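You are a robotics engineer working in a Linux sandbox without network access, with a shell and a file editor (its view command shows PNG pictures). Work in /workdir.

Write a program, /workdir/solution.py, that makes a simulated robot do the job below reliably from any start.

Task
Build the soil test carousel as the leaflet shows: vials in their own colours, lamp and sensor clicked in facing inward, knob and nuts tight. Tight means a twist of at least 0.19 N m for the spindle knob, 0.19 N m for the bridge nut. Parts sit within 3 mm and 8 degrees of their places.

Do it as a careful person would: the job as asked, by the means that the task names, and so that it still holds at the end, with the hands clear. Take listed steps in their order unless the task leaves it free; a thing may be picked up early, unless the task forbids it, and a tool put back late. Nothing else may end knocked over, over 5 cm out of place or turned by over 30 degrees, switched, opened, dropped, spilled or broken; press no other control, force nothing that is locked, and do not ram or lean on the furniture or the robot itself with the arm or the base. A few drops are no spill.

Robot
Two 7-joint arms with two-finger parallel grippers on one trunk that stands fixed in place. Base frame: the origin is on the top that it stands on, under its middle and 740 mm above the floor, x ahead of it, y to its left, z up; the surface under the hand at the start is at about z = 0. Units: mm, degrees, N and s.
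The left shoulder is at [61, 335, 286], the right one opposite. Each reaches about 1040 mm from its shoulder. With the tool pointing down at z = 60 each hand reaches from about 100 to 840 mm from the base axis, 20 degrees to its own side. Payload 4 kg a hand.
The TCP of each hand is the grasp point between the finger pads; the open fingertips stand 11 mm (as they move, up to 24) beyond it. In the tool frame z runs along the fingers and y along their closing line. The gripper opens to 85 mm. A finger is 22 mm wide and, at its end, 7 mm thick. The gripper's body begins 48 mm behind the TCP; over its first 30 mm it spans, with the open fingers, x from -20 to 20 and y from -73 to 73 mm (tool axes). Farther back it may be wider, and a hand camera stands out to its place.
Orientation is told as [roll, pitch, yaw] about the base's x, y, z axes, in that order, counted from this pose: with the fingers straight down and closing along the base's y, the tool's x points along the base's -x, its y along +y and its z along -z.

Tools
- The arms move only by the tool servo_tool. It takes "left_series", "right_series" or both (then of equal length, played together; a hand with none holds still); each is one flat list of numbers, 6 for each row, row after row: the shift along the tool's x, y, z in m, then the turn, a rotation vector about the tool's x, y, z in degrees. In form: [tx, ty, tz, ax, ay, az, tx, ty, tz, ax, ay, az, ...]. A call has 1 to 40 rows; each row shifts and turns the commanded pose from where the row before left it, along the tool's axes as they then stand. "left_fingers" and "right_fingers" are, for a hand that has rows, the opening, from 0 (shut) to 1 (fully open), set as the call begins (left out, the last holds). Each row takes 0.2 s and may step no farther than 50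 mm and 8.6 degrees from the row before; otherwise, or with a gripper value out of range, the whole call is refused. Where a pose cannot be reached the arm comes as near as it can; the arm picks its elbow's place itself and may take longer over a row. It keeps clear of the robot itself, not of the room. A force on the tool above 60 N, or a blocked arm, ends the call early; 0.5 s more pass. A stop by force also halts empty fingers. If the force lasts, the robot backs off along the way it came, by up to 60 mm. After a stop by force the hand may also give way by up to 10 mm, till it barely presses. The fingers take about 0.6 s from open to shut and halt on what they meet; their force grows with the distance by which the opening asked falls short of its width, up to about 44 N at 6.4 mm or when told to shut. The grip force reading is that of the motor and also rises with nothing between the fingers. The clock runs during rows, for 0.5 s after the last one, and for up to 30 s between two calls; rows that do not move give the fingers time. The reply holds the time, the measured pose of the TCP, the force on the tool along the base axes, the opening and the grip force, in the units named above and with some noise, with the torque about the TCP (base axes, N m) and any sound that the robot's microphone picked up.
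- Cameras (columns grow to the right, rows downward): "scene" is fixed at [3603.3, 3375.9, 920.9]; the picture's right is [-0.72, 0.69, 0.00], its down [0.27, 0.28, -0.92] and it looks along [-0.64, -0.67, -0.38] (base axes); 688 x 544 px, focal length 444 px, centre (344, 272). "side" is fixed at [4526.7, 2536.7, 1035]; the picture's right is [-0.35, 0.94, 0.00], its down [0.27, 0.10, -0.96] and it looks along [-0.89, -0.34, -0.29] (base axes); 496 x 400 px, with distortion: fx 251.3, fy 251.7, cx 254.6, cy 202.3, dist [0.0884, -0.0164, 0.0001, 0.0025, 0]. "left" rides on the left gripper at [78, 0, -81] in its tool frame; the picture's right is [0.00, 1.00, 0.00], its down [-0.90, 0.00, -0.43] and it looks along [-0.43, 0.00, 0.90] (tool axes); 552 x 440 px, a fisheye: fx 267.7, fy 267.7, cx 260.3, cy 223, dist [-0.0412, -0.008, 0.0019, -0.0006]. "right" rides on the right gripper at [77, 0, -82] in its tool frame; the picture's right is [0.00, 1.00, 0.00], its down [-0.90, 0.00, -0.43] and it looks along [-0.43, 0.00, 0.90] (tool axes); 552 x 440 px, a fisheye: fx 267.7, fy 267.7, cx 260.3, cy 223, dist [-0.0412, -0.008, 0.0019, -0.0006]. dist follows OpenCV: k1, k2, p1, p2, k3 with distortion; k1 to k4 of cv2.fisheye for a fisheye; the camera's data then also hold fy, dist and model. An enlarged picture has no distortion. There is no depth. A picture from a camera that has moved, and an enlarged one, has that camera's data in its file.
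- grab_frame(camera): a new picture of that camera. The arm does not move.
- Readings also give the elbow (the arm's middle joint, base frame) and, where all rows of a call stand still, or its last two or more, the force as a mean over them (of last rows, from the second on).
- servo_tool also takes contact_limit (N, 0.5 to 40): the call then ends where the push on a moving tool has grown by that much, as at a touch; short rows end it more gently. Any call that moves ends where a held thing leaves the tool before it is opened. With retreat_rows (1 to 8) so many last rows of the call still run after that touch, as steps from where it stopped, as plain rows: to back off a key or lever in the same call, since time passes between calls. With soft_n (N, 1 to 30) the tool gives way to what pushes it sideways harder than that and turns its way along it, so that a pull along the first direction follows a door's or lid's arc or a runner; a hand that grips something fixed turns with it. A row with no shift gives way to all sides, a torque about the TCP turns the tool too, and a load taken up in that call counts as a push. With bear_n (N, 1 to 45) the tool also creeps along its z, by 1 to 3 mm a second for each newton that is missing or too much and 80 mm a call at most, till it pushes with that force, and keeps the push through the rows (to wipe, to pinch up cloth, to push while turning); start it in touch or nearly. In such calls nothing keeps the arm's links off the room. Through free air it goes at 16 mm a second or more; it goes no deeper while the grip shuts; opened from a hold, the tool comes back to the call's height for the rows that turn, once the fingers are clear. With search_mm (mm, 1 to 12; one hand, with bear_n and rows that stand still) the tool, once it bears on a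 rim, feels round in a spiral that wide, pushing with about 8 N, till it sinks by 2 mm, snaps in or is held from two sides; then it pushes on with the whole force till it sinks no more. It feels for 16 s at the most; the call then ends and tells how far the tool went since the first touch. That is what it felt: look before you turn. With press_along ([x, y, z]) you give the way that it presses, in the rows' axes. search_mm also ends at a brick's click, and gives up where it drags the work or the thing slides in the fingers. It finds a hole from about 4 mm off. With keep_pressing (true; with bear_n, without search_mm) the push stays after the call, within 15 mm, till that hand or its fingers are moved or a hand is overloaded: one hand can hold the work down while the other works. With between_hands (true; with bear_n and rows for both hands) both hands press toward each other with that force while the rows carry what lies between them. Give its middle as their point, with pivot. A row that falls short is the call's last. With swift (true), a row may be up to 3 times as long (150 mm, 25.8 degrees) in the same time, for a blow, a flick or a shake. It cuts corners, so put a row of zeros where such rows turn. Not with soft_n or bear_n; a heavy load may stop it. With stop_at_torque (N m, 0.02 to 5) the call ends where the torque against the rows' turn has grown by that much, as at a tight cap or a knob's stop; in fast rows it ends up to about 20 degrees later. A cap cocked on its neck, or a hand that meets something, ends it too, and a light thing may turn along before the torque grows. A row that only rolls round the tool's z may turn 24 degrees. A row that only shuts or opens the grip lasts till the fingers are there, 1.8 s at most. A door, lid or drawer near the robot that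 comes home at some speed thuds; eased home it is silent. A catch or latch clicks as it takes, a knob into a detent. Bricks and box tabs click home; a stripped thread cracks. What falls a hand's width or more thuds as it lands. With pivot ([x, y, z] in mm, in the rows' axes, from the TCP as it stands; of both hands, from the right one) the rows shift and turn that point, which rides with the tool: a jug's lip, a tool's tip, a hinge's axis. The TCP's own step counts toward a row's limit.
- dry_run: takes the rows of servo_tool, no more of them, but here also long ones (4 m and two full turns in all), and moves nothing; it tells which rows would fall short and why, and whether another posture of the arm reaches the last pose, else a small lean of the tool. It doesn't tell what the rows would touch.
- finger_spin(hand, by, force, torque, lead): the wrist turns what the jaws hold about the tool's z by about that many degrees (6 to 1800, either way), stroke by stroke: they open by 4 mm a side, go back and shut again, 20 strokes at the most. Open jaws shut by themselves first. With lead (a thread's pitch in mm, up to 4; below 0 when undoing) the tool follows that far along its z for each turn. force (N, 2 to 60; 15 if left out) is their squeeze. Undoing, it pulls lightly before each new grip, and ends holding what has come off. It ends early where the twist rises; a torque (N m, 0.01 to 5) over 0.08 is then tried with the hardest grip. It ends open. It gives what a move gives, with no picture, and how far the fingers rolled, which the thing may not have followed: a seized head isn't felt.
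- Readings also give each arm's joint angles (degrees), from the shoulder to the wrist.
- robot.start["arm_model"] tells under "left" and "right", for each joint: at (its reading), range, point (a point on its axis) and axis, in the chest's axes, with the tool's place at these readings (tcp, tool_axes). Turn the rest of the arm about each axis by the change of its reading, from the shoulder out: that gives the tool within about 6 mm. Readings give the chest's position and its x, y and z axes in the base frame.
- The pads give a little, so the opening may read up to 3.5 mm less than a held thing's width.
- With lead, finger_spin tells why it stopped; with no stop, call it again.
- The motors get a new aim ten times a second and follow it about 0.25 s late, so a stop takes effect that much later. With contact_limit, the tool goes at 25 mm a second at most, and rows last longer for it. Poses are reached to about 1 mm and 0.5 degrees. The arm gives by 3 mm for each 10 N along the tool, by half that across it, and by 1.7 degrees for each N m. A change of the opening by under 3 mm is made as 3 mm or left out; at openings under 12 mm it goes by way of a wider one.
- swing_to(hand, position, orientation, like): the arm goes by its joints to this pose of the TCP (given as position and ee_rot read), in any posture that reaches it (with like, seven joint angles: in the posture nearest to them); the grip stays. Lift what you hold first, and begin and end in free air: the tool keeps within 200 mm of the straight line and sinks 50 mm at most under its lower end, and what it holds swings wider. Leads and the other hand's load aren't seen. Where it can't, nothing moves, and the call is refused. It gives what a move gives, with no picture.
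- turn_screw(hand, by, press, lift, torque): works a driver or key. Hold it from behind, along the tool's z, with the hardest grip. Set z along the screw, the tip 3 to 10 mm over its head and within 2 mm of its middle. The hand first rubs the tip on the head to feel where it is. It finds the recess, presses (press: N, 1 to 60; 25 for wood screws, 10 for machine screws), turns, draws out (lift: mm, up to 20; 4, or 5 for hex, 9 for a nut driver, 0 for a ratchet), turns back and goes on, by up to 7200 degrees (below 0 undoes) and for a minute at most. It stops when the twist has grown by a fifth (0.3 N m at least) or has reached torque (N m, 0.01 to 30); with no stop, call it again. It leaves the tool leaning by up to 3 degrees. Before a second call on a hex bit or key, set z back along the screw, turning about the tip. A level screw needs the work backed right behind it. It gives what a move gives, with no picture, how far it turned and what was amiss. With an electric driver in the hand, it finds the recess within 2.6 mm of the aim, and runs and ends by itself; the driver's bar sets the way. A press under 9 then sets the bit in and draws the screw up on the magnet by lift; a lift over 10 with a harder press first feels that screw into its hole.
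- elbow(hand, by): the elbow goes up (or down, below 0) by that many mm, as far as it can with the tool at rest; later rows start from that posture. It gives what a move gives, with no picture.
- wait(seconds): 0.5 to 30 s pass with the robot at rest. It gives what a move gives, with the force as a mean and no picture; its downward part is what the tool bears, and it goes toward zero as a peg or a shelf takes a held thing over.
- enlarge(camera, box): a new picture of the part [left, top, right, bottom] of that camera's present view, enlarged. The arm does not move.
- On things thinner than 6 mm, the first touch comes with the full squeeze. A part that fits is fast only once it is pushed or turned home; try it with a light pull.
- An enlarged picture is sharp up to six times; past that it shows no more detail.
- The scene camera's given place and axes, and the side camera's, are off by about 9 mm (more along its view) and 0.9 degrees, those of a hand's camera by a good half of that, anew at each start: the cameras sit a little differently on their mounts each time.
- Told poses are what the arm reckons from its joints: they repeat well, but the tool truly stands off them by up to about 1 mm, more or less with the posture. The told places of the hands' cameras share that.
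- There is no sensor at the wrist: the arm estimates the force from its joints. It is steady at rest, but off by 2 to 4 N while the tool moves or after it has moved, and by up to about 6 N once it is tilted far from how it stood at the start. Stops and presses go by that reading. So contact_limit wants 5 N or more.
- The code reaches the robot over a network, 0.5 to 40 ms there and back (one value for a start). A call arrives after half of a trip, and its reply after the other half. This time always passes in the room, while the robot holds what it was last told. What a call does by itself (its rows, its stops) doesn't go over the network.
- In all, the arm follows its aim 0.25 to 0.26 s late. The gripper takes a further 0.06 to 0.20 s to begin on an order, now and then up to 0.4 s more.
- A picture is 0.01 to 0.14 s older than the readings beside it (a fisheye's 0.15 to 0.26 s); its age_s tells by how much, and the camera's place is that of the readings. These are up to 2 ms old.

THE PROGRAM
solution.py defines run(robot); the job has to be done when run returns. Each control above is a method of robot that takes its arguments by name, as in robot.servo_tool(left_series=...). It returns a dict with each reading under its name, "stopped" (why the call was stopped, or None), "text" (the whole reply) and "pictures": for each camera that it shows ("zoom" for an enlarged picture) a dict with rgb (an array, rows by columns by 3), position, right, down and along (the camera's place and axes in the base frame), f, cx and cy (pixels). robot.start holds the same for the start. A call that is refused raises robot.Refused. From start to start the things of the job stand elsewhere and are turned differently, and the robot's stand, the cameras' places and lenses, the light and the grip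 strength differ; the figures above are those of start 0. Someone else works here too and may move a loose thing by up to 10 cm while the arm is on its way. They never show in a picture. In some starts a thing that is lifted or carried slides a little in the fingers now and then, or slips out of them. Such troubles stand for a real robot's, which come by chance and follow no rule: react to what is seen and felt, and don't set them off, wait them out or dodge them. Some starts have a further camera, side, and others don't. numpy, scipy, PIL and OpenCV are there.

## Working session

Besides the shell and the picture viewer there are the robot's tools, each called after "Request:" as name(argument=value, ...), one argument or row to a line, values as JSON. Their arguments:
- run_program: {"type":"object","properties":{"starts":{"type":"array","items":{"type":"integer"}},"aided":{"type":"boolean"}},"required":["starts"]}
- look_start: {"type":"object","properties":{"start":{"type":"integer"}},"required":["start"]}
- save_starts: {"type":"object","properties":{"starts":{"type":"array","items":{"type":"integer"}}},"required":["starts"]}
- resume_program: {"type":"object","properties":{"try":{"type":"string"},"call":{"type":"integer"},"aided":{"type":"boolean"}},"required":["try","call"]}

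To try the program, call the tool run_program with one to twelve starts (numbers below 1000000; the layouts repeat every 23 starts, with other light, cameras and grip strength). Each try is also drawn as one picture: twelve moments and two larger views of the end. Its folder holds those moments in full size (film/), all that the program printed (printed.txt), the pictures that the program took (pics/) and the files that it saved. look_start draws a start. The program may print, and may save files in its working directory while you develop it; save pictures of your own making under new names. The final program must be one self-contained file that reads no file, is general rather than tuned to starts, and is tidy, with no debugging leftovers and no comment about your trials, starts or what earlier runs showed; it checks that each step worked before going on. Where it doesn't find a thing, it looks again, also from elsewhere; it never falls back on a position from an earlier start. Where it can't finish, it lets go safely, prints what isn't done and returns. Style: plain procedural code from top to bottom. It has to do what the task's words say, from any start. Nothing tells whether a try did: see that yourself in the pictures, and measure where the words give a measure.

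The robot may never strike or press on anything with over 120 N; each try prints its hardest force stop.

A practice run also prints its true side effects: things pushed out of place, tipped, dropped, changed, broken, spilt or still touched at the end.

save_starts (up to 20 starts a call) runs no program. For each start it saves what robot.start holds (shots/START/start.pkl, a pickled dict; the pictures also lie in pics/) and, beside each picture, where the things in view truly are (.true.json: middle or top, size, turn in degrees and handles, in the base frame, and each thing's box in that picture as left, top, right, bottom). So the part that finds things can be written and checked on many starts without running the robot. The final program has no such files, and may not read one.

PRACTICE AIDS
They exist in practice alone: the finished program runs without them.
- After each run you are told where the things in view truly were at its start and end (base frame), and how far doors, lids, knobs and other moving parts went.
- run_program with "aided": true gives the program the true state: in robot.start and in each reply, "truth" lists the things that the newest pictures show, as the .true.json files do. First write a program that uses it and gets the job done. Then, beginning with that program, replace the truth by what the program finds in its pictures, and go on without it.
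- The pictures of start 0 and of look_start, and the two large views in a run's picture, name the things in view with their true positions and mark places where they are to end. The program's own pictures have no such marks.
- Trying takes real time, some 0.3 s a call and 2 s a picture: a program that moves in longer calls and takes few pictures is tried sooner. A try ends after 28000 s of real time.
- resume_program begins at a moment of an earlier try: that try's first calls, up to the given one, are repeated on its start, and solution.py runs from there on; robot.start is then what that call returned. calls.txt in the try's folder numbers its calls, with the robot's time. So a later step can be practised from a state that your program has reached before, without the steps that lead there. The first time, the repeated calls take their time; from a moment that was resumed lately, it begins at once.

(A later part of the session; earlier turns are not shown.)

```bash
cd /workdir; awk -F'[][ ]' '$2>=283' runs/013_start1/log.txt | grep -v "contact_limit': 10" | cut -c1-200 | head -70
```

```text
[288 497s]     r {} [ -2.3   4.1 103. ] [-6.7, 6.7, 111.3] F [-1.8, -0.9, 1.0] w 33.6  
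[292 503s]   fit measured_grasp 56/116 d [ 1.18 -0.18  0.17] rot [-0.   1.1  0. ]
[292 503s]   fit measured_grasp 58/116 d [ 1.12 -0.18  0.32] rot [0.  1.5 0. ]
[293 503s]   fit insert 11/141 d [-1.53 -0.03 -0.  ] rot [-0.  0. -0.]
[297 506s]     r {'contact_limit': 7} [ -1.1  -0.  109.2] [0.3, -1.1, 150.4] F [-1.0, 0.2, -12.7] w 33.6 stopped in row 8 (right hand): F~ was asked; the commanded pose now l 
[298 508s]     r {'bear_n': 10} [ -3.    0.5 104.8] [0.4, -1.4, 150.4] F [-8.2, 0.6, -4.5] w 33.6  
[299 514s]     r {'bear_n': 20, 'search_mm': 3} [ -3.5  -0.2 105. ] [0.2, -0.8, 151.2] F [-3.3, -4.5, -2.5] w 33.6  the right tool went since the first touch: [-0.6, -0.4, 0.2]
[300 530s]     r {'bear_n': 45} [-1.  -0.9 58.7] [-0.4, -0.6, 150.6] F [-10.8, -9.1, 30.7] w 31.9  
[300 537s]   insert bearing False (0.0,-1.1,33.1 t0.6)
[304 543s]   fit measured_grasp 13/101 d [-0.08  0.02 -0.01] rot [ 0.  0. -0.]
[304 543s]   fit measured_grasp 12/91 d [-10.28   0.01   3.16] rot [ -0.  -25.5  -0.2]
[305 543s]   fit insert 10/154 d [-0.15 -0.01  0.  ] rot [-0.  0. -0.]
[308 546s]     r {'contact_limit': 7} [-0.  -0.  59.2] [0.3, -1.1, 90.7] F [1.1, 0.0, -11.4] w 31.5 stopped in row 25 (right hand): F~ was asked; the commanded pose now  
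[309 551s]     r {'bear_n': 10} [-0.1  0.1 59.2] [0.2, -1.1, 90.7] F [0.6, -0.2, -3.8] w 31.5  
[310 553s]     r {'bear_n': 20, 'search_mm': 3} [-4.9  2.9 59.3] [0.0, -0.9, 90.3] F [-1.0, -6.0, -2.4] w 31.5  the right tool went since the first touch: [-4.9, 2.7, 0.3]
[311 570s]     r {'bear_n': 45} [-4.3  4.1 57.2] [-0.9, -1.3, 89.7] F [-15.2, -6.8, 31.2] w 31.2  
[311 573s]   insert bearing False (-3.8,3.4,31.6 t0.9)
[315 578s]   fit measured_grasp 13/99 d [ 0.5  -0.01  0.05] rot [-0.  -0.8  0. ]
[315 578s]   fit measured_grasp 15/88 d [-8.78  0.    1.19] rot [ -0.  -26.8  -0.1]
[316 578s]   fit insert 9/156 d [-0.   -0.12 -0.  ] rot [ 0. -0.  0.]
[322 583s]     r {'contact_limit': 7} [-0.7  1.6 57.8] [-0.2, -0.6, 90.6] F [-1.7, 1.0, -11.4] w 31.2 stopped in row 25 (right hand): F~ was asked; the commanded pose now  
[323 589s]     r {'bear_n': 10} [-0.8  1.5 57.5] [-0.3, -0.6, 90.6] F [-6.0, -1.4, -2.6] w 31.2  
[324 591s]     r {'bear_n': 20, 'search_mm': 3} [-1.6 10.5 57.6] [0.2, -0.5, 90.1] F [-7.6, -3.2, -4.6] w 31.2  the right tool went since the first touch: [-0.6, 8.9, 0.2]
[325 598s]     r {'bear_n': 45} [-1.3 10.6 57.3] [-0.3, -0.7, 90.2] F [-22.8, -6.5, 30.9] w 31.2  
[325 601s]   insert bearing False (-1.0,9.3,31.6 t0.5)
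[328 608s]   BAR right (17.7,-289.9,36.7 t179.7)
[330 610s]   BAR right (17.8,-290.3,36.7 t179.7)
[332 610s]     r {} [  21.  -290.5   70. ] [0.2, 0.3, -152.2] F [-3.9, 1.1, -6.5] w 31.2 stopped in row 6 (right hand): the force on the tool passed its limit at 63 N (the readings are from after the 
[332 612s]   BAR right (18.0,-290.7,36.7 t179.7)
[334 612s]     r {} [  23.6 -292.1   69.9] [1.1, 0.3, -135.1] F [-3.4, -0.8, 15.6] w 31.2  stops so far: 1, the hardest at 63 N
[334 613s]   BAR right (18.2,-291.0,36.7 t179.7)
[336 613s]     r {} [  24.  -292.1   69.8] [1.0, 0.1, -120.5] F [-3.0, -0.1, 31.4] w 31.2  stops so far: 1, the hardest at 63 N
[336 615s]   BAR right (18.6,-291.2,36.7 t179.7)
[338 615s]     r {} [  22.4 -293.5   69.6] [1.1, -0.7, -104.8] F [-4.4, 2.0, -2.5] w 31.2 stopped in row 5 (right hand): the arm was blocked (hand on something outside); the commanded pose is now the 
[338 617s]   BAR right (18.9,-291.3,36.7 t179.7)
[340 617s]     r {} [  22.2 -291.9   69.7] [1.2, -0.4, -90.3] F [-8.5, 1.7, 14.8] w 31.5  stops so far: 2, the hardest at 63 N
[340 619s]   BAR right (19.3,-291.3,36.7 t179.7)
[341 619s]     r {} [  22.  -292.    70.9] [1.3, -0.3, -90.2] F [-0.2, 0.3, 2.7] w 41.2  stops so far: 2, the hardest at 63 N
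[342 621s]     r {} [  20.7 -289.9   79.6] [0.2, -0.4, -90.2] F [-1.6, 0.8, 0.2] w 41.2  stops so far: 2, the hardest at 63 N
[344 623s]     r {} [  20.3 -290.1   96.7] [0.2, -0.3, -90.2] F [-0.7, 1.4, -0.2] w 41.2  stops so far: 2, the hardest at 63 N
[345 624s]     r {} [  21.8 -325.6  173.5] [-0.3, 0.0, -90.1] F [-0.7, 0.2, 0.6] w 85.1  stops so far: 2, the hardest at 63 N
[348 625s]     r {} [  -7.9 -320.7  171. ] [-19.3, -10.9, 151.8] F [-0.1, 1.0, -0.1] w 85.1  stops so far: 2, the hardest at 63 N
[349 630s]   search bearing 2 (39.0,-270.4,25.7 t180.0) [0.52 0.08] 3.2
[351 630s]     r {} [  -7.8 -260.6  171.6] [-19.1, -10.9, 61.7] F [-0.3, -0.1, -0.6] w 85.1  stops so far: 2, the hardest at 63 N
[352 634s]   search bearing 3 (3.0,-285.8,28.1 t180.0) [0.46 0.1 ] 2.9
[352 634s] FIND ['bearing'] [ 610.05 -490.94   50.04]
[354 634s]     r {} [  39.9 -260.5  268.4] [0.0, -0.1, 59.9] F [0.5, 0.7, -1.0] w 85.1  stops so far: 2, the hardest at 63 N
[357 637s]     r {} [  22.6 -240.8  265.9] [0.0, -22.2, -90.2] F [-0.6, 0.7, 1.3] w 85.1  stops so far: 2, the hardest at 63 N
[360 644s]     r {} [  -8.2 -356.4  259.6] [-19.2, -10.9, 151.7] F [1.1, 1.0, -1.2] w 85.1  stops so far: 2, the hardest at 63 N
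[361 649s]   search bearing 3 (-33.0,-407.5,14.8 t85.4) [0.61 0.35] 2.6
[363 649s]     r {} [ -60.1 -384.8  140. ] [0.1, 0.2, 150.0] F [0.4, 0.3, 0.1] w 85.1  stops so far: 2, the hardest at 63 N
[366 652s]     r {} [ -30.  -387.9  144.2] [0.0, -22.0, -89.8] F [-2.3, 0.1, 1.4] w 85.1  stops so far: 2, the hardest at 63 N
[367 657s]   search bearing 2 (-32.0,-408.2,15.9 t82.5) [0.53 0.24] 14.7
[369 657s]     r {} [ -34.2 -419.3  143.3] [6.1, -21.0, 28.8] F [-0.4, -0.7, -0.6] w 85.1  stops so far: 2, the hardest at 63 N
[370 666s]   search bearing 3 (-30.2,-410.4,16.1 t76.8) [0.48 0.2 ] 13.0
[372 666s]     r {} [  51.8 -329.2  279.1] [0.1, 0.2, 60.0] F [-1.5, 0.8, 0.2] w 85.1  stops so far: 2, the hardest at 63 N
[375 669s]     r {} [  33.7 -295.3  272.8] [-0.2, -21.9, -89.9] F [-2.2, 1.6, 2.0] w 85.1  stops so far: 2, the hardest at 63 N
[378 676s]     r {} [  34.7 -215.2  279.8] [0.0, 0.2, -89.9] F [-0.2, -0.4, 0.2] w 85.1  stops so far: 2, the hardest at 63 N
[381 678s]     r {} [  51.6 -248.9  271.7] [11.5, -19.2, 58.1] F [0.6, 0.8, -1.0] w 85.1  stops so far: 2, the hardest at 63 N
[384 685s]     r {} [ 34.2  35.7 278.8] [-0.2, 0.2, 90.1] F [-0.9, 0.0, 1.3] w 85.1  stops so far: 2, the hardest at 63 N
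[387 689s]     r {} [ 16.9  69.2 271.2] [11.3, -18.8, -121.9] F [-1.3, -0.3, -0.1] w 85.1  stops so far: 2, the hardest at 63 N
[390 694s]     r {} [ 17.3 150.1 279. ] [0.0, 0.1, -120.2] F [-0.7, 0.3, 0.2] w 85.1  stops so far: 2, the hardest at 63 N
[393 696s]     r {} [ 18.1 110.7 271.2] [-11.5, -19.0, 122.0] F [0.2, 0.8, -1.5] w 85.1  stops so far: 2, the hardest at 63 N
[396 701s]     r {} [ 17.5 290.9 271.2] [-11.5, -18.9, 122.0] F [1.2, 1.2, -1.5] w 85.1  stops so far: 2, the hardest at 63 N
[399 702s]     r {} [-77.9 330.2 253.9] [19.1, 10.7, -118.0] F [-0.2, -0.7, -0.4] w 85.1  stops so far: 2, the hardest at 63 N
[400 708s]   search bearing 10 (36.4,-391.2,22.4 t116.2) [0.57 0.25] 4.7
[402 708s]     r {} [  23.2 -423.   144.1] [0.0, -0.1, -119.9] F [0.1, 0.6, 0.1] w 85.1  stops so far: 2, the hardest at 63 N
[405 715s]     r {} [  -9.5 -396.2  138. ] [-21.3, -5.7, 120.9] F [1.5, 0.7, -0.5] w 85.1  stops so far: 2, the hardest at 63 N
[406 720s]   search bearing 2 (34.1,-390.6,17.7 t52.1) [0.55 0.22] 3.0
[408 720s]     r {} [  23.1 -374.9  146.1] [-11.4, -18.9, 31.9] F [0.2, 0.0, 0.7] w 85.1  stops so far: 2, the hardest at 63 N
```

View /workdir/runs/013_start1/film.png

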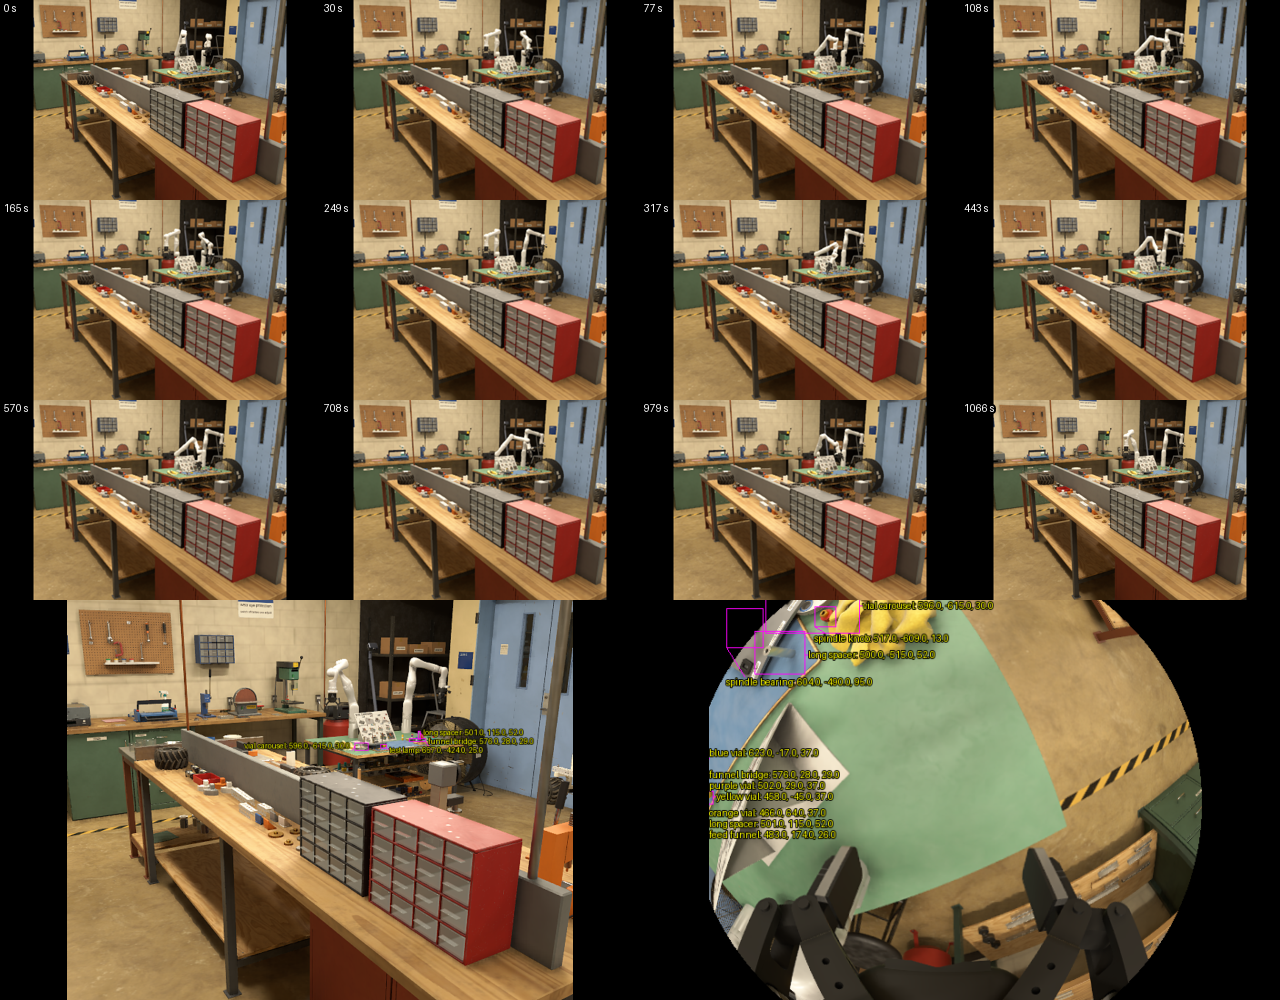

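```bash
cd /workdir && ls && wc -l src/*.py dev/hook.py
```

```text
__pycache__
dev
pics
runs
shots
solution.py
src
start0
truth_table.py
  358 src/p1_shapes.py
  199 src/p2_motion.py
  126 src/p3_camera.py
  181 src/p4_vision.py
  193 src/p5_search.py
  208 src/p6_plan.py
  108 src/p7_track.py
  219 src/p8_hands.py
   36 src/p9_run.py
  100 dev/hook.py
 1728 total
```

```bash
cd /workdir && cat src/p1_shapes.py src/p2_motion.py
```

```text
"""Builds the soil test carousel.

Every thing is a set of convex solids. The hand cameras find a thing by its colours and measure it
by its edges; a height map of all things keeps the hands clear. A part that cannot be taken the way
it has to go in is first set down in a better pose. Lengths are mm, angles degrees, poses 4 x 4.
The kit's frame has its origin on the table under the spindle, x away from the leaflet and
y toward the sensor.
"""
import functools
import itertools
import math

import cv2
import numpy as np
from scipy.ndimage import gaussian_filter
from scipy.spatial.transform import Rotation

# ---------------------------------------------------------------- poses

X, Y, Z = np.eye(3)
STILL = np.eye(4)
RANDOM = np.random.default_rng(0)


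def shift(x=0.0, y=0.0, z=0.0):
    pose = np.eye(4)
    pose[:3, 3] = x, y, z
    return pose


def turn(vector):
    """The pose turned by a rotation vector in degrees."""
    pose = np.eye(4)
    pose[:3, :3] = Rotation.from_rotvec(vector, degrees=True).as_matrix()
    return pose


def inverse(pose):
    return np.linalg.inv(pose)


def carried(pose, points):
    """Points moved by a pose, or by each of a stack of poses."""
    moved = np.asarray(points, float) @ np.swapaxes(pose[..., :3, :3], -1, -2)
    return moved + (pose[:3, 3] if pose.ndim == 2 else pose[:, None, :3, 3])


def length(vectors):
    return np.sqrt(np.square(vectors).sum(-1))


def unit(vectors):
    return vectors / np.maximum(length(vectors), 1e-9)[..., None]


def angle_between(a, b):
    return np.degrees(np.arccos(np.clip((unit(a) * unit(b)).sum(-1), -1, 1)))


def turn_of(pose):
    return Rotation.from_matrix(pose[:3, :3]).as_rotvec(degrees=True)


def wrapped(angle):
    return (angle + 180) % 360 - 180


def nudged(pose, step, pivot):
    """The pose shifted by step[:3] and turned by step[3:] (radians) about the pivot."""
    return shift(*(pivot + step[:3])) @ turn(np.degrees(step[3:])) @ shift(*-pivot) @ pose


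# ---------------------------------------------------------------- solids

def oblong(a, b, corner=0.0):
    """The outline of a rectangle with half sides a, b and round corners."""
    steps = 0 if corner == 0 else 3 if corner < 4 else 8 if corner < 20 else 16
    ring = []
    for quarter, (sx, sy) in enumerate([(1, 1), (-1, 1), (-1, -1), (1, -1)]):
        for t in np.linspace(quarter, quarter + 1, steps + 1) * math.pi / 2:
            ring.append([sx * (a - corner) + corner * math.cos(t), sy * (b - corner) + corner * math.sin(t)])
    ring = np.array(ring)
    return ring[length(ring - np.roll(ring, 1, 0)) > 1e-6]


def circle(radius):
    return oblong(radius, radius, radius) * 1.002


def outline(points):
    return cv2.convexHull(np.float32(points))[:, 0].astype(float)


def solid(colour, ring, low, high, pose=STILL, taper=1.0, shown='all', spacing=2.5):
    """A convex solid over an outline, with its planes and with points on its edges and faces.

    shown is 'top' for a mark on a face, 'side' for a band and 'none' for a mere obstacle.
    """
    n = len(ring)
    foot = carried(pose, np.c_[ring, np.full(n, low)])
    head = carried(pose, np.c_[ring * taper, np.full(n, high)])
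    up, after = pose[:3, 2], np.roll(np.arange(n), -1)
    normals = unit(np.cross(foot[after] - foot, head - foot))
    planes = np.vstack([np.c_[normals, (normals * foot).sum(1)], [*up, up @ head[0]], [*-up, -up @ foot[0]]])
    sides = normals * (shown in ('all', 'side'))
    top, bottom = up * (shown in ('all', 'top')), -up * (shown == 'all')

    edges = []
    for i, j in enumerate(after):
        rise = unit(head[i] + head[j] - foot[i] - foot[j])
        run = unit(foot[j] - foot[i])
        for start, end, first, second, into_first, into_second in [
                (head[i], head[j], sides[i], top, -rise, np.cross(up, run)),
                (foot[i], foot[j], sides[i], bottom, rise, np.cross(up, run)),
                (foot[j], head[j], sides[i], sides[j], -run, unit(foot[after[j]] - foot[j]))]:
            if first.any() or second.any():
                count = max(1, round(length(end - start) / spacing))
                edges += [[start + (end - start) * (k + 0.5) / count, unit(end - start),
                           first, second, into_first, into_second] for k in range(count)]

    skin = []
    middle = head.mean(0)
    walls = length(np.cross(foot[after] - foot + head[after] - head, head - foot)) / 2
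    lids = length(np.cross(head - middle, head[after] - middle)) / 2
    for face, areas in [('side', walls), ('top', lids), ('bottom', lids / taper ** 2)]:
        count = math.ceil(areas.sum() / (1.4 * spacing) ** 2) if shown in (face, 'all', 'none') else 0
        u = (np.arange(count)[:, None] + 0.5) / max(count, 1)
        v = np.interp(np.arange(count) * 0.618034 % 1, np.r_[0, areas.cumsum()] / areas.sum(), np.arange(n + 1))
        i, part = v.astype(int), (v % 1)[:, None]
        under, over = (rim[i] * (1 - part) + rim[after[i]] * part for rim in (foot, head))
        if face == 'side':
            skin.append(np.stack([under + (over - under) * u, normals[i]], 1))
        else:
            centre, rim, normal = (middle, over, up) if face == 'top' else (foot.mean(0), under, -up)
            skin.append(np.stack([centre + (rim - centre) * np.sqrt(u), 0 * rim + normal], 1))

    corners = np.vstack([foot, head])
    return dict(colour=colour, shown=shown, corners=corners, planes=planes, centre=corners.mean(0),
                radius=length(corners - corners.mean(0)).max(), area=(1.4 * spacing) ** 2,
                edges=np.array(edges).reshape(-1, 6, 3), skin=np.vstack(skin))


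def mark(colour, ring, height, pose=STILL, spacing=2.5):
    return solid(colour, ring, height - 0.6, height, pose, shown='top', spacing=spacing)


def shape(solids, **facts):
    """Solids joined into one thing; a later solid covers an earlier one."""
    skins = []
    for i, piece in enumerate(solids):
        keep = np.ones(len(piece['skin']), bool)
        for j, other in enumerate(solids):
            if j > i or (j < i and other['shown'] == 'all' and piece['shown'] == 'all'):
                keep &= (piece['skin'][:, 0] @ other['planes'][:, :3].T - other['planes'][:, 3]).max(1) > 0.12
        skins.append(piece['skin'][keep])
    corners = np.vstack([piece['corners'] for piece in solids])
    centre = (corners.min(0) + corners.max(0)) / 2
    return dict(solids=solids, corners=corners, centre=centre, radius=length(corners - centre).max(),
                edges=np.vstack([piece['edges'] for piece in solids]), skin=np.vstack(skins),
                edge_colour=np.concatenate([[piece['colour']] * len(piece['edges']) for piece in solids]),
                skin_colour=np.concatenate([[piece['colour']] * len(s) for piece, s in zip(solids, skins)]),
                skin_area=np.concatenate([[piece['area']] * len(s) for piece, s in zip(solids, skins)]), **facts)


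def hidden(points, eye, scene):
    """Which points the scene, a list of (shape, pose), hides from the eye."""
    blocked = np.zeros(len(points), bool)
    sight = unit(points - eye)
    for form, pose in scene:
        offset = carried(pose, form['centre']) - eye
        near = np.flatnonzero(length(np.cross(sight, offset)) < form['radius'])
        if not len(near):
            continue
        back = inverse(pose)
        start, rays = carried(back, eye), (points[near] - eye) @ back[:3, :3].T
        for piece in form['solids']:
            if piece['shown'] not in ('all', 'none'):
                continue
            close = length(np.cross(unit(rays), piece['centre'] - start)) < piece['radius']
            if close.any():
                slope = rays[close] @ piece['planes'][:, :3].T + 1e-9
                cut = (piece['planes'][:, 3] - 0.15 - piece['planes'][:, :3] @ start) / slope
                enter = np.where(slope < 0, cut, 0).max(1).clip(0)
                leave = np.where(slope > 0, cut, 1).min(1).clip(None, 1)
                blocked[near[close]] |= enter < leave
    return blocked


# ---------------------------------------------------------------- the kit

MAT_TOP, PLATE_TOP = 11.0, 26.0
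POST = np.array([-38.8, 74.0])
SOCKET = np.array([26.2, 78.0])
RING_RADIUS = 39.0
RING_ANGLE = dict(green=0, yellow=60, orange=120, red=180, purple=240, blue=300)
FLIP = turn(180 * X)


def ring_place(colour):
    return turn(RING_ANGLE[colour] * Z) @ shift(RING_RADIUS)


def board_shape():
    middle = shift(12.5)
    solids = [solid('wood', oblong(160, 360, 12), 0, 9.5, middle, shown='top', spacing=12),
              mark('mat', oblong(156, 356, 9), 10, middle, spacing=12),
              solid('mat', oblong(156, 356, 9), 0, MAT_TOP, middle, shown='none', spacing=200),
              mark('white', oblong(7.1, 50.1), MAT_TOP + 0.1, shift(156.5), spacing=5),
              solid('wood', oblong(15.8, 15.8, 2), MAT_TOP, 28.5, shift(-92.5, 190), spacing=5)]
    for x in (67.5, 127.5):
        solids += [solid('wood', oblong(18.9, 18.9, 3), MAT_TOP, 22.4, shift(x, y), spacing=5) for y in (150, 205, 260)]
    for y in (-319.5, -300.5, 300.5, 319.5):
        solids.append(solid('wood', oblong(14.6, 4.3), MAT_TOP, 20.7, shift(122.5, y), spacing=5))
    for y in (178, 278):
        solids.append(solid('wood', oblong(19.9, 4.9), MAT_TOP, 24.5, shift(-12.5, y), spacing=5))
    for x, y, radius in [(122.5, -150, 5.5), (52.5, -150, 2), (122.5, -230, 2), (47.5, 315, 2),
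                         (-87.5, -315, 2), (-87.5, 315, 2)]:
        solids.append(solid('steel', circle(radius), MAT_TOP, 19.5, shift(x, y), shown='none'))
    return shape(solids)


def plate_shape():
    solids = [solid('steel', oblong(74.7, 97.6, 10), MAT_TOP, PLATE_TOP - 0.3, shift(-3.8), spacing=6),
              solid('steel', outline(np.minimum(circle(6.85), [4.3, 9])), PLATE_TOP, 82.7, spacing=4),
              solid('steel', circle(2.9), 82.7, 95, spacing=4),
              mark('white', oblong(4.7, 35), PLATE_TOP + 0.1, shift(63.2), spacing=4)]
    for side in (-1, 1):
        socket = shift(SOCKET[0], side * SOCKET[1])
        solids += [solid('steel', circle(2.95), PLATE_TOP, 123, shift(POST[0], side * POST[1]), spacing=4),
                   solid('black', oblong(17, 13, 3), PLATE_TOP, 34.3, socket),
                   mark('white', oblong(5.7, 18.1), PLATE_TOP + 0.1, shift(56.2, side * 74), spacing=4)]
    return shape(solids)


def surroundings_shape():
    """Room for the leaflet on its stand and for the cloth."""
    solids = []
    for k in range(19):
        front = -165 - 8 * k
        solids.append(solid('white', oblong((front + 440) / 2, 310), 0, 14 + 14 * k, shift((front - 440) / 2),
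                            shown='none', spacing=200))
    cloth = outline([(110, -80), (110, 10), (38, 100), (-13, 110), (-92, 84), (-120, -50), (-105, -88), (0, -102)])
    solids += [solid(colour, cloth, 0, height, shift(-122, -496), shown='none', spacing=200)
               for colour, height in [('yellow', 15), ('any', 50)]]
    return shape(solids)


def robot_shape():
    """The trunk and the columns of the arms, in the base frame."""
    return shape([solid('white', circle(radius), 0, 360, shift(x, y), shown='none', spacing=200)
                  for x, y, radius in [(0, 0, 60), (60, 330, 50), (60, -330, 50)]])


def grip(low, high, width, ways=(0,), frame=STILL):
    """A stretch of the frame's z axis by which a part may be held; the ways to close on it count from y."""
    return low, high, width, ways, frame


def end_grips(size, half):
    """Grips from end to end, for a part that lies where the hand has no room across it."""
    return [grip(-half, half, size, (0, 180), shift(z=size / 2) @ turn(angle * Z) @ turn(90 * X)) for angle in (-90, 90)]


def part(solids, key, grips, **facts):
    """A loose part, with its telling colour and its grips.

    It may be round, go in either way up (flips) or look alike from several sides. It goes in with the
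    tool slanted by slant at most, under a push of so many newtons, or is screwed on. The telltale is
    the way from which to see which way round it is.
    """
    usual = dict(round=True, flips=False, sides=1, slant=12, push=10, screw=False, telltale=Z, mouth=None)
    return shape(solids, key=key, grips=grips, **{**usual, **facts})


def bearing_shape():
    solids = [solid('steel', circle(16.8), 0.2, 11.8)]
    for face in (STILL, shift(z=12) @ FLIP):
        solids += [mark('red', circle(13.45), 12.02, face, 2), mark('any', circle(9.9), 12.04, face, 2)]
    return part(solids, 'red', [grip(0, 12, 33.4)], flips=True, slant=8, push=45)


def carousel_shape():
    solids = [solid('white', circle(54.9), 0.3, 19.8, spacing=5), solid('white', circle(13.3), 19.8, 47.7, spacing=4)]
    for colour in RING_ANGLE:
        solids += [mark(colour, circle(14.45), 20.3, ring_place(colour), 3),
                   mark('any', circle(10.5), 20.35, ring_place(colour), 3)]
    return part(solids, 'white', [grip(20, 48, 26.4, range(0, 360, 30))], round=False, slant=8, push=30)


def nut_shape(colour):
    solids = [solid('brass', circle(7.5), 0.4, 11.7, spacing=2), solid(colour, circle(12.7), 11.7, 23.8, spacing=2),
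              mark('any', circle(3.6), 23.82, spacing=2), mark('any', circle(3.5), -0.38, FLIP, 2)]
    return part(solids, colour, [grip(12, 24, 25.2), grip(0, 11, 15)], slant=3, screw=True)


def vial_shape(colour):
    solids = [solid(colour, circle(8.75), 0.6, 51.8), solid('white', circle(8.9), 22.1, 32.3, shown='side'),
              mark(colour, circle(7), 51.82)]
    return part(solids, colour, [grip(0, 52, 17.8), end_grips(52, 7)[0]], slant=22, mouth=(7.9, 51.8))


def module_shape(colour):
    """The lamp or the sensor, with its lens toward y."""
    lens = shift(z=39) @ turn(-90 * X)
    solids = [solid('brass', oblong(8.9, 3.8, 1), 0.3, 8.1, spacing=2), solid(colour, oblong(14.9, 11.9, 3.5), 8.1, 52.1, spacing=3),
              solid('black', circle(7.7), 11.9, 16.8, lens, spacing=2), mark('white', circle(6.5), 16.9, lens, 2)]
    grips = [grip(8, 52, 30, (90, 270)), grip(32, 46, 28.8, (0, 180), shift(y=2.45)), *end_grips(52, 8)]
    return part(solids, colour, grips, round=False, sides=4, push=45, telltale=Y)


def spacer_shape():
    solids = [solid('steel', circle(8.92), 0.4, 80.6, spacing=3),
              mark('black', circle(3.8), 80.62, spacing=2), mark('black', circle(3.8), -0.38, FLIP, 2)]
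    return part(solids, 'steel', [grip(0, 81, 18)], flips=True, slant=22)


def bridge_shape():
    """The bridge, with its length along y."""
    solids = [solid('black', oblong(13.75, 87.7, 5), 0.1, 7.9, spacing=4)]
    for face in (STILL, shift(z=8) @ FLIP):
        solids += [mark('any', circle(radius), 7.92, face @ shift(y=y), 2)
                   for y, radius in [(-POST[1], 4.37), (0, 7), (POST[1], 4.37)]]
    grips = [grip(0, 8, 28, (90, 270), shift(y=y)) for y in (-28, 0, 28)]
    return part(solids, 'black', grips, round=False, flips=True, slant=22)


def funnel_shape():
    solids = [solid('orange', circle(5.65), 0.3, 16), solid('orange', circle(10.3), 16, 38.1, taper=22 / 10.3, spacing=3),
              solid('orange', circle(22), 38.1, 52, spacing=3), mark('orange', circle(19.45), 52.02, spacing=3)]
    return part(solids, 'orange', [grip(38, 52, 44)], slant=32)


# ---------------------------------------------------------------- the hand

def tip_of(opening):
    """How far the fingertips stand beyond the TCP."""
    return math.sqrt(57.5 ** 2 - (opening / 2 - 5.7) ** 2) - 33


@functools.cache
def hand_shape(opening):
    """The hand in the tool's frame, with points on its fingers and on the rest of it."""
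    tip, gap, knee = tip_of(opening), opening / 2, min(76, 65 + opening / 7)
    profiles = [(11, 4, [(gap, tip), (gap + 7, tip), (gap + 7, tip - 38), (gap, tip - 38)]),
                (7.5, 4, [(gap + 6, tip - 5), (gap + 12, tip - 6), (gap + 16, tip - 36), (gap + 6, tip - 38)]),
                (14, 6, [(gap + 1, tip - 40), (gap + 17, tip - 32), (gap + 33, tip - 41), (knee, -66),
                         (knee - 5, -90), (12, -100), (12, -55)]),
                (19.5, 6, [(gap + 1, tip - 46), (gap + 15, tip - 41), (26, -70), (6, -60)])]
    solids = [solid('black', outline(points), -half, half, turn(90 * side * Z) @ turn(90 * X), shown='none', spacing=step)
              for half, step, points in profiles for side in (-1, 1)]
    for ring, low, high, x in [(oblong(20, 42), -80, -47, 0), (oblong(31, 42), -100, -75, 0),
                               (circle(38), -180, -97, 0), (oblong(12, 16), -124, -80, -42),
                               (oblong(18, 15), -124, -80, 81), (oblong(24, 45), -178, -124, 60)]:
        solids.append(solid('black', ring, low, high, shift(x), shown='none', spacing=6))
    solids.append(solid('white', circle(48), -360, -180, shown='none', spacing=15))
    points = [np.vstack([piece['skin'][:, 0], piece['corners']]) for piece in solids]
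    rims = [np.linspace(piece['corners'][i], piece['corners'][i + 4], 6) for piece in solids[:4] for i in range(4)]
    return shape(solids[:8], fingers=np.vstack(points[:4] + rims), body=np.vstack(points[4:]))


# ---------------------------------------------------------------- what is known

HANDS = ('left', 'right')
OTHER = dict(left='right', right='left')
SHOULDER = dict(left=np.array([60.0, 330, 286]), right=np.array([60.0, -330, 286]))
UPPER_ARM, FOREARM, WRIST, LONGEST, SHORTEST = 420.8, 314.4, 309.5, 728.0, 265.0
OPEN = 85
MAP_CORNER, MAP_SIZE = np.array([-300, -900]), (1500, 1800)

shapes = {}   # name -> shape
places = {}   # name -> pose in the base frame, for the things whose place is known
state = {}    # the robot, its last readings, and what is known of each hand


def scene(*without):
    return [(shapes[name], pose) for name, pose in places.items() if name not in without]


def height_maps(*without):
    """The top of everything, widened a little, widened more, and widened for travel."""
    return drawn_maps(tuple((name, pose.tobytes()) for name, pose in places.items() if name not in without))


@functools.lru_cache(4)
def drawn_maps(things):
    bodies = [carried(np.frombuffer(pose).reshape(4, 4), piece['corners'])
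              for name, pose in things for piece in shapes[name]['solids']]
    patches = [(float(corners[:, 2].max()), corners[:, :2]) for corners in bodies]
    tops = np.zeros(MAP_SIZE, np.float32)
    for top, corners in sorted(patches, key=lambda patch: patch[0]):
        ring = cv2.convexHull(np.int32((corners - MAP_CORNER)[:, ::-1] * 8))
        cv2.fillConvexPoly(tops, ring, top, shift=3)
    return [cv2.dilate(tops, cv2.getStructuringElement(form, (size, size)))
            for form, size in [(cv2.MORPH_ELLIPSE, 3), (cv2.MORPH_ELLIPSE, 11), (cv2.MORPH_RECT, 61)]]


def sunk(points, tops):
    """How far the deepest of the points lies under a height map."""
    cell = (points[..., :2] + (0.5 - MAP_CORNER)).astype(int)
    under = tops[cell[..., 0].clip(0, MAP_SIZE[0] - 1), cell[..., 1].clip(0, MAP_SIZE[1] - 1)]
    return (under - points[..., 2]).max(-1)


# ---------------------------------------------------------------- reach

def tool_pose(position, heading, lean=(0, 0)):
    """The tool with its camera toward the heading and its back leaning toward the vector lean."""
    return shift(*position) @ turn([-lean[1], lean[0], 0]) @ turn(heading * Z) @ FLIP


def posture(hand, poses):
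    """Tool poses as wrist distance and bearing from the shoulder, height, lean and twist."""
    x, z = poses[..., :3, 0], poses[..., :3, 2]
    wrist = poses[..., :3, 3] - WRIST * z - SHOULDER[hand]
    bearing = np.degrees(np.arctan2(wrist[..., 1], wrist[..., 0]))
    level = x + (x[..., 2] / np.maximum(1 - z[..., 2], 1e-6))[..., None] * (z - Z)
    twist = wrapped(np.degrees(np.arctan2(level[..., 1], level[..., 0])) - bearing)
    lean = -unit(z[..., :2]) * angle_between(z, -Z)[..., None]
    return np.stack([length(wrist[..., :2]), bearing, poses[..., 2, 3], lean[..., 0], lean[..., 1], twist], -1)


def posed(hand, stance):
    """The tool pose of a posture, drawn in where the arm is too short for it."""
    distance, bearing, height, lean_x, lean_y, twist = stance
    pose = tool_pose([0, 0, height], bearing + twist, (lean_x, lean_y))
    rise = height - WRIST * pose[2, 2] - SHOULDER[hand][2]
    distance = min(distance, math.sqrt(max(LONGEST ** 2 - rise ** 2, 0)))
    pose[:2, 3] = (SHOULDER[hand] + turn(bearing * Z)[:3, 0] * distance + WRIST * pose[:3, 2])[:2]
    return pose


def strain(hand, poses):
    """How awkward each tool pose is for the arm; infinite out of reach."""
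    z = poses[:, :3, 2]
    wrist = poses[:, :3, 3] - WRIST * z - SHOULDER[hand]
    span, way = length(wrist), unit(wrist)
    out = (UPPER_ARM ** 2 - FOREARM ** 2 + span ** 2) / (2 * span)
    elbow = way * out[:, None] + unit(Z - way * way[:, 2:]) * np.sqrt((UPPER_ARM ** 2 - out ** 2).clip(0))[:, None]
    bend = angle_between(wrist - elbow, z)
    stance = posture(hand, poses)
    lean, twist = length(stance[:, 3:5]), np.abs(stance[:, 5])
    cost = ((span - 690).clip(0) / 40 + (bend - 100).clip(0) / 15 + (20 - bend).clip(0) / 10
            + (twist - 110).clip(0) / 50 + (lean / 45) ** 2)
    fits = (span < LONGEST) & (span > SHORTEST) & (stance[:, 0] > 170) & (bend < 113) & (twist < 160) & (lean < 62)
    return np.where(fits & (np.abs(stance[:, 1]) < 115), cost, np.inf)


# ---------------------------------------------------------------- moving

def reading(hand, name):
    return np.array(state['reply'][f'{hand}_{name}'], float)


def told(hand):
    pose = shift(*reading(hand, 'position'))
    pose[:3, :3] = Rotation.from_euler('xyz', reading(hand, 'ee_rot'), degrees=True).as_matrix() @ np.diag([-1, 1, -1])
    return pose


def apart(a, b):
    """The distance and the angle between two poses."""
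    return length(a[:3, 3] - b[:3, 3]), length(turn_of(inverse(a) @ b))


def rows_through(start, poses, step, swing=8.0):
    rows = []
    for goal in poses:
        distance, angle = apart(start, goal)
        count = math.ceil(max(distance / step, angle / swing) - 1e-3)
        move, spin = goal[:3, 3] - start[:3, 3], turn_of(inverse(start) @ goal)
        for k in range(count):
            axes = (start @ turn(spin * k / count))[:3, :3]
            rows.append([*(move @ axes / count / 1000), *(spin / count)])
        start = goal
    return rows


def glide(hand, poses, step=40.0, opening=None, rest=0, **options):
    """Moves straight from pose to pose, then rests for some rows. Tells whether it got there."""
    arm = state[hand]
    rows = rows_through(arm['aim'], poses, step) + [[0.0] * 6] * rest
    if opening is not None:
        options[f'{hand}_fingers'] = opening / OPEN
    whole = True
    for first in range(0, len(rows), 40):
        series = [float(value) for row in rows[first:first + 40] for value in row]
        state['reply'] = state['robot'].servo_tool(**{f'{hand}_series': series}, **options)
        if state['reply']['stopped'] or 'out of reach' in state['reply']['text']:
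            whole = False
            break
    goal, now = (poses[-1] if poses else arm['aim']), told(hand)
    distance, angle = apart(goal, now)
    arrived = whole and distance < 4 and angle < 3
    if arrived and 'bear_n' not in options:
        trust = 0.0 if 'contact_limit' in options or not poses else 0.25
        arm['aim'] = between(goal, now, trust)
    else:
        arm['aim'] = now
    return arrived


def between(a, b, share):
    pose = a @ turn(turn_of(inverse(a) @ b) * share)
    pose[:3, 3] += (b[:3, 3] - a[:3, 3]) * share
    return pose


def settle(hand, goal, point=(0, 0, 0), within=0.3):
    """Corrects the last fraction of a millimetre at a point that rides with the tool."""
    for _ in range(4):
        miss = carried(goal, point) - carried(told(hand), point)
        if length(miss[:2]) < within and abs(miss[2]) < 2 * within:
            return
        glide(hand, [shift(*0.8 * miss) @ state[hand]['aim']], rest=1)


def route(hand, goal, load=()):
    """Poses that lead over everything to the goal; load is the points of what the hand holds."""
    start = state[hand]['aim']
    first, last = posture(hand, start), posture(hand, goal)
    joint = reading(hand, 'joint angles')[6] * (1 if hand == 'right' else -1)
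    first[5] += 360 * round((joint - first[5]) / 360)
    change = last - first
    far = math.hypot(change[0], math.radians(change[1]) * max(first[0], last[0])) + 5 * length(change[3:5])
    count = math.ceil(max(far / 35, (abs(change[1] + change[5]) + length(change[3:5])) / 7.5, 1))
    stances = np.linspace(first, last, count + 1)
    form = hand_shape(OPEN)
    points = np.vstack([form['fingers'][::8], form['body'][::8], [[0, 0, 25]], *load])
    tops = height_maps()[2]
    for _ in range(3):
        stances[:, 2] += (sunk(carried(np.array([posed(hand, s) for s in stances]), points), tops) + 15).clip(0)
        stances[:, 2] = np.minimum(np.maximum.accumulate(stances[:, 2]), np.maximum.accumulate(stances[::-1, 2])[::-1])
    return [posed(hand, stance) for stance in stances] + [goal]


def travel(hand, goal, opening=None, load=(), onward=()):
    """Takes the hand over everything to the goal, if it can also go onward from there."""
    park(OTHER[hand])
    poses = route(hand, goal, load)
    samples = [poses[i] for i in np.unique(np.linspace(0, len(poses) - 1, 14).round().astype(int))]
    rows = rows_through(state[hand]['aim'], [*samples, *onward], 4000, 170)
    if rows:
        trial = state['robot'].dry_run(**{f'{hand}_series': [float(value) for row in rows for value in row]})
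        if 'fall short' in trial['text']:
            return False
    state[hand]['parked'] = False
    if opening is not None and opening > reading(hand, 'width') + 3:
        glide(hand, poses[:1], 45)
    return glide(hand, poses, 45, opening, rest=1)


def park(hand):
    """Lifts the hand away to its own side."""
    side = 1 if hand == 'left' else -1
    if not state[hand]['parked']:
        goal = tool_pose(SHOULDER[hand] + [130, 330 * side, 30], 30 * side)
        state[hand]['parked'] = glide(hand, route(hand, goal), 45)
```

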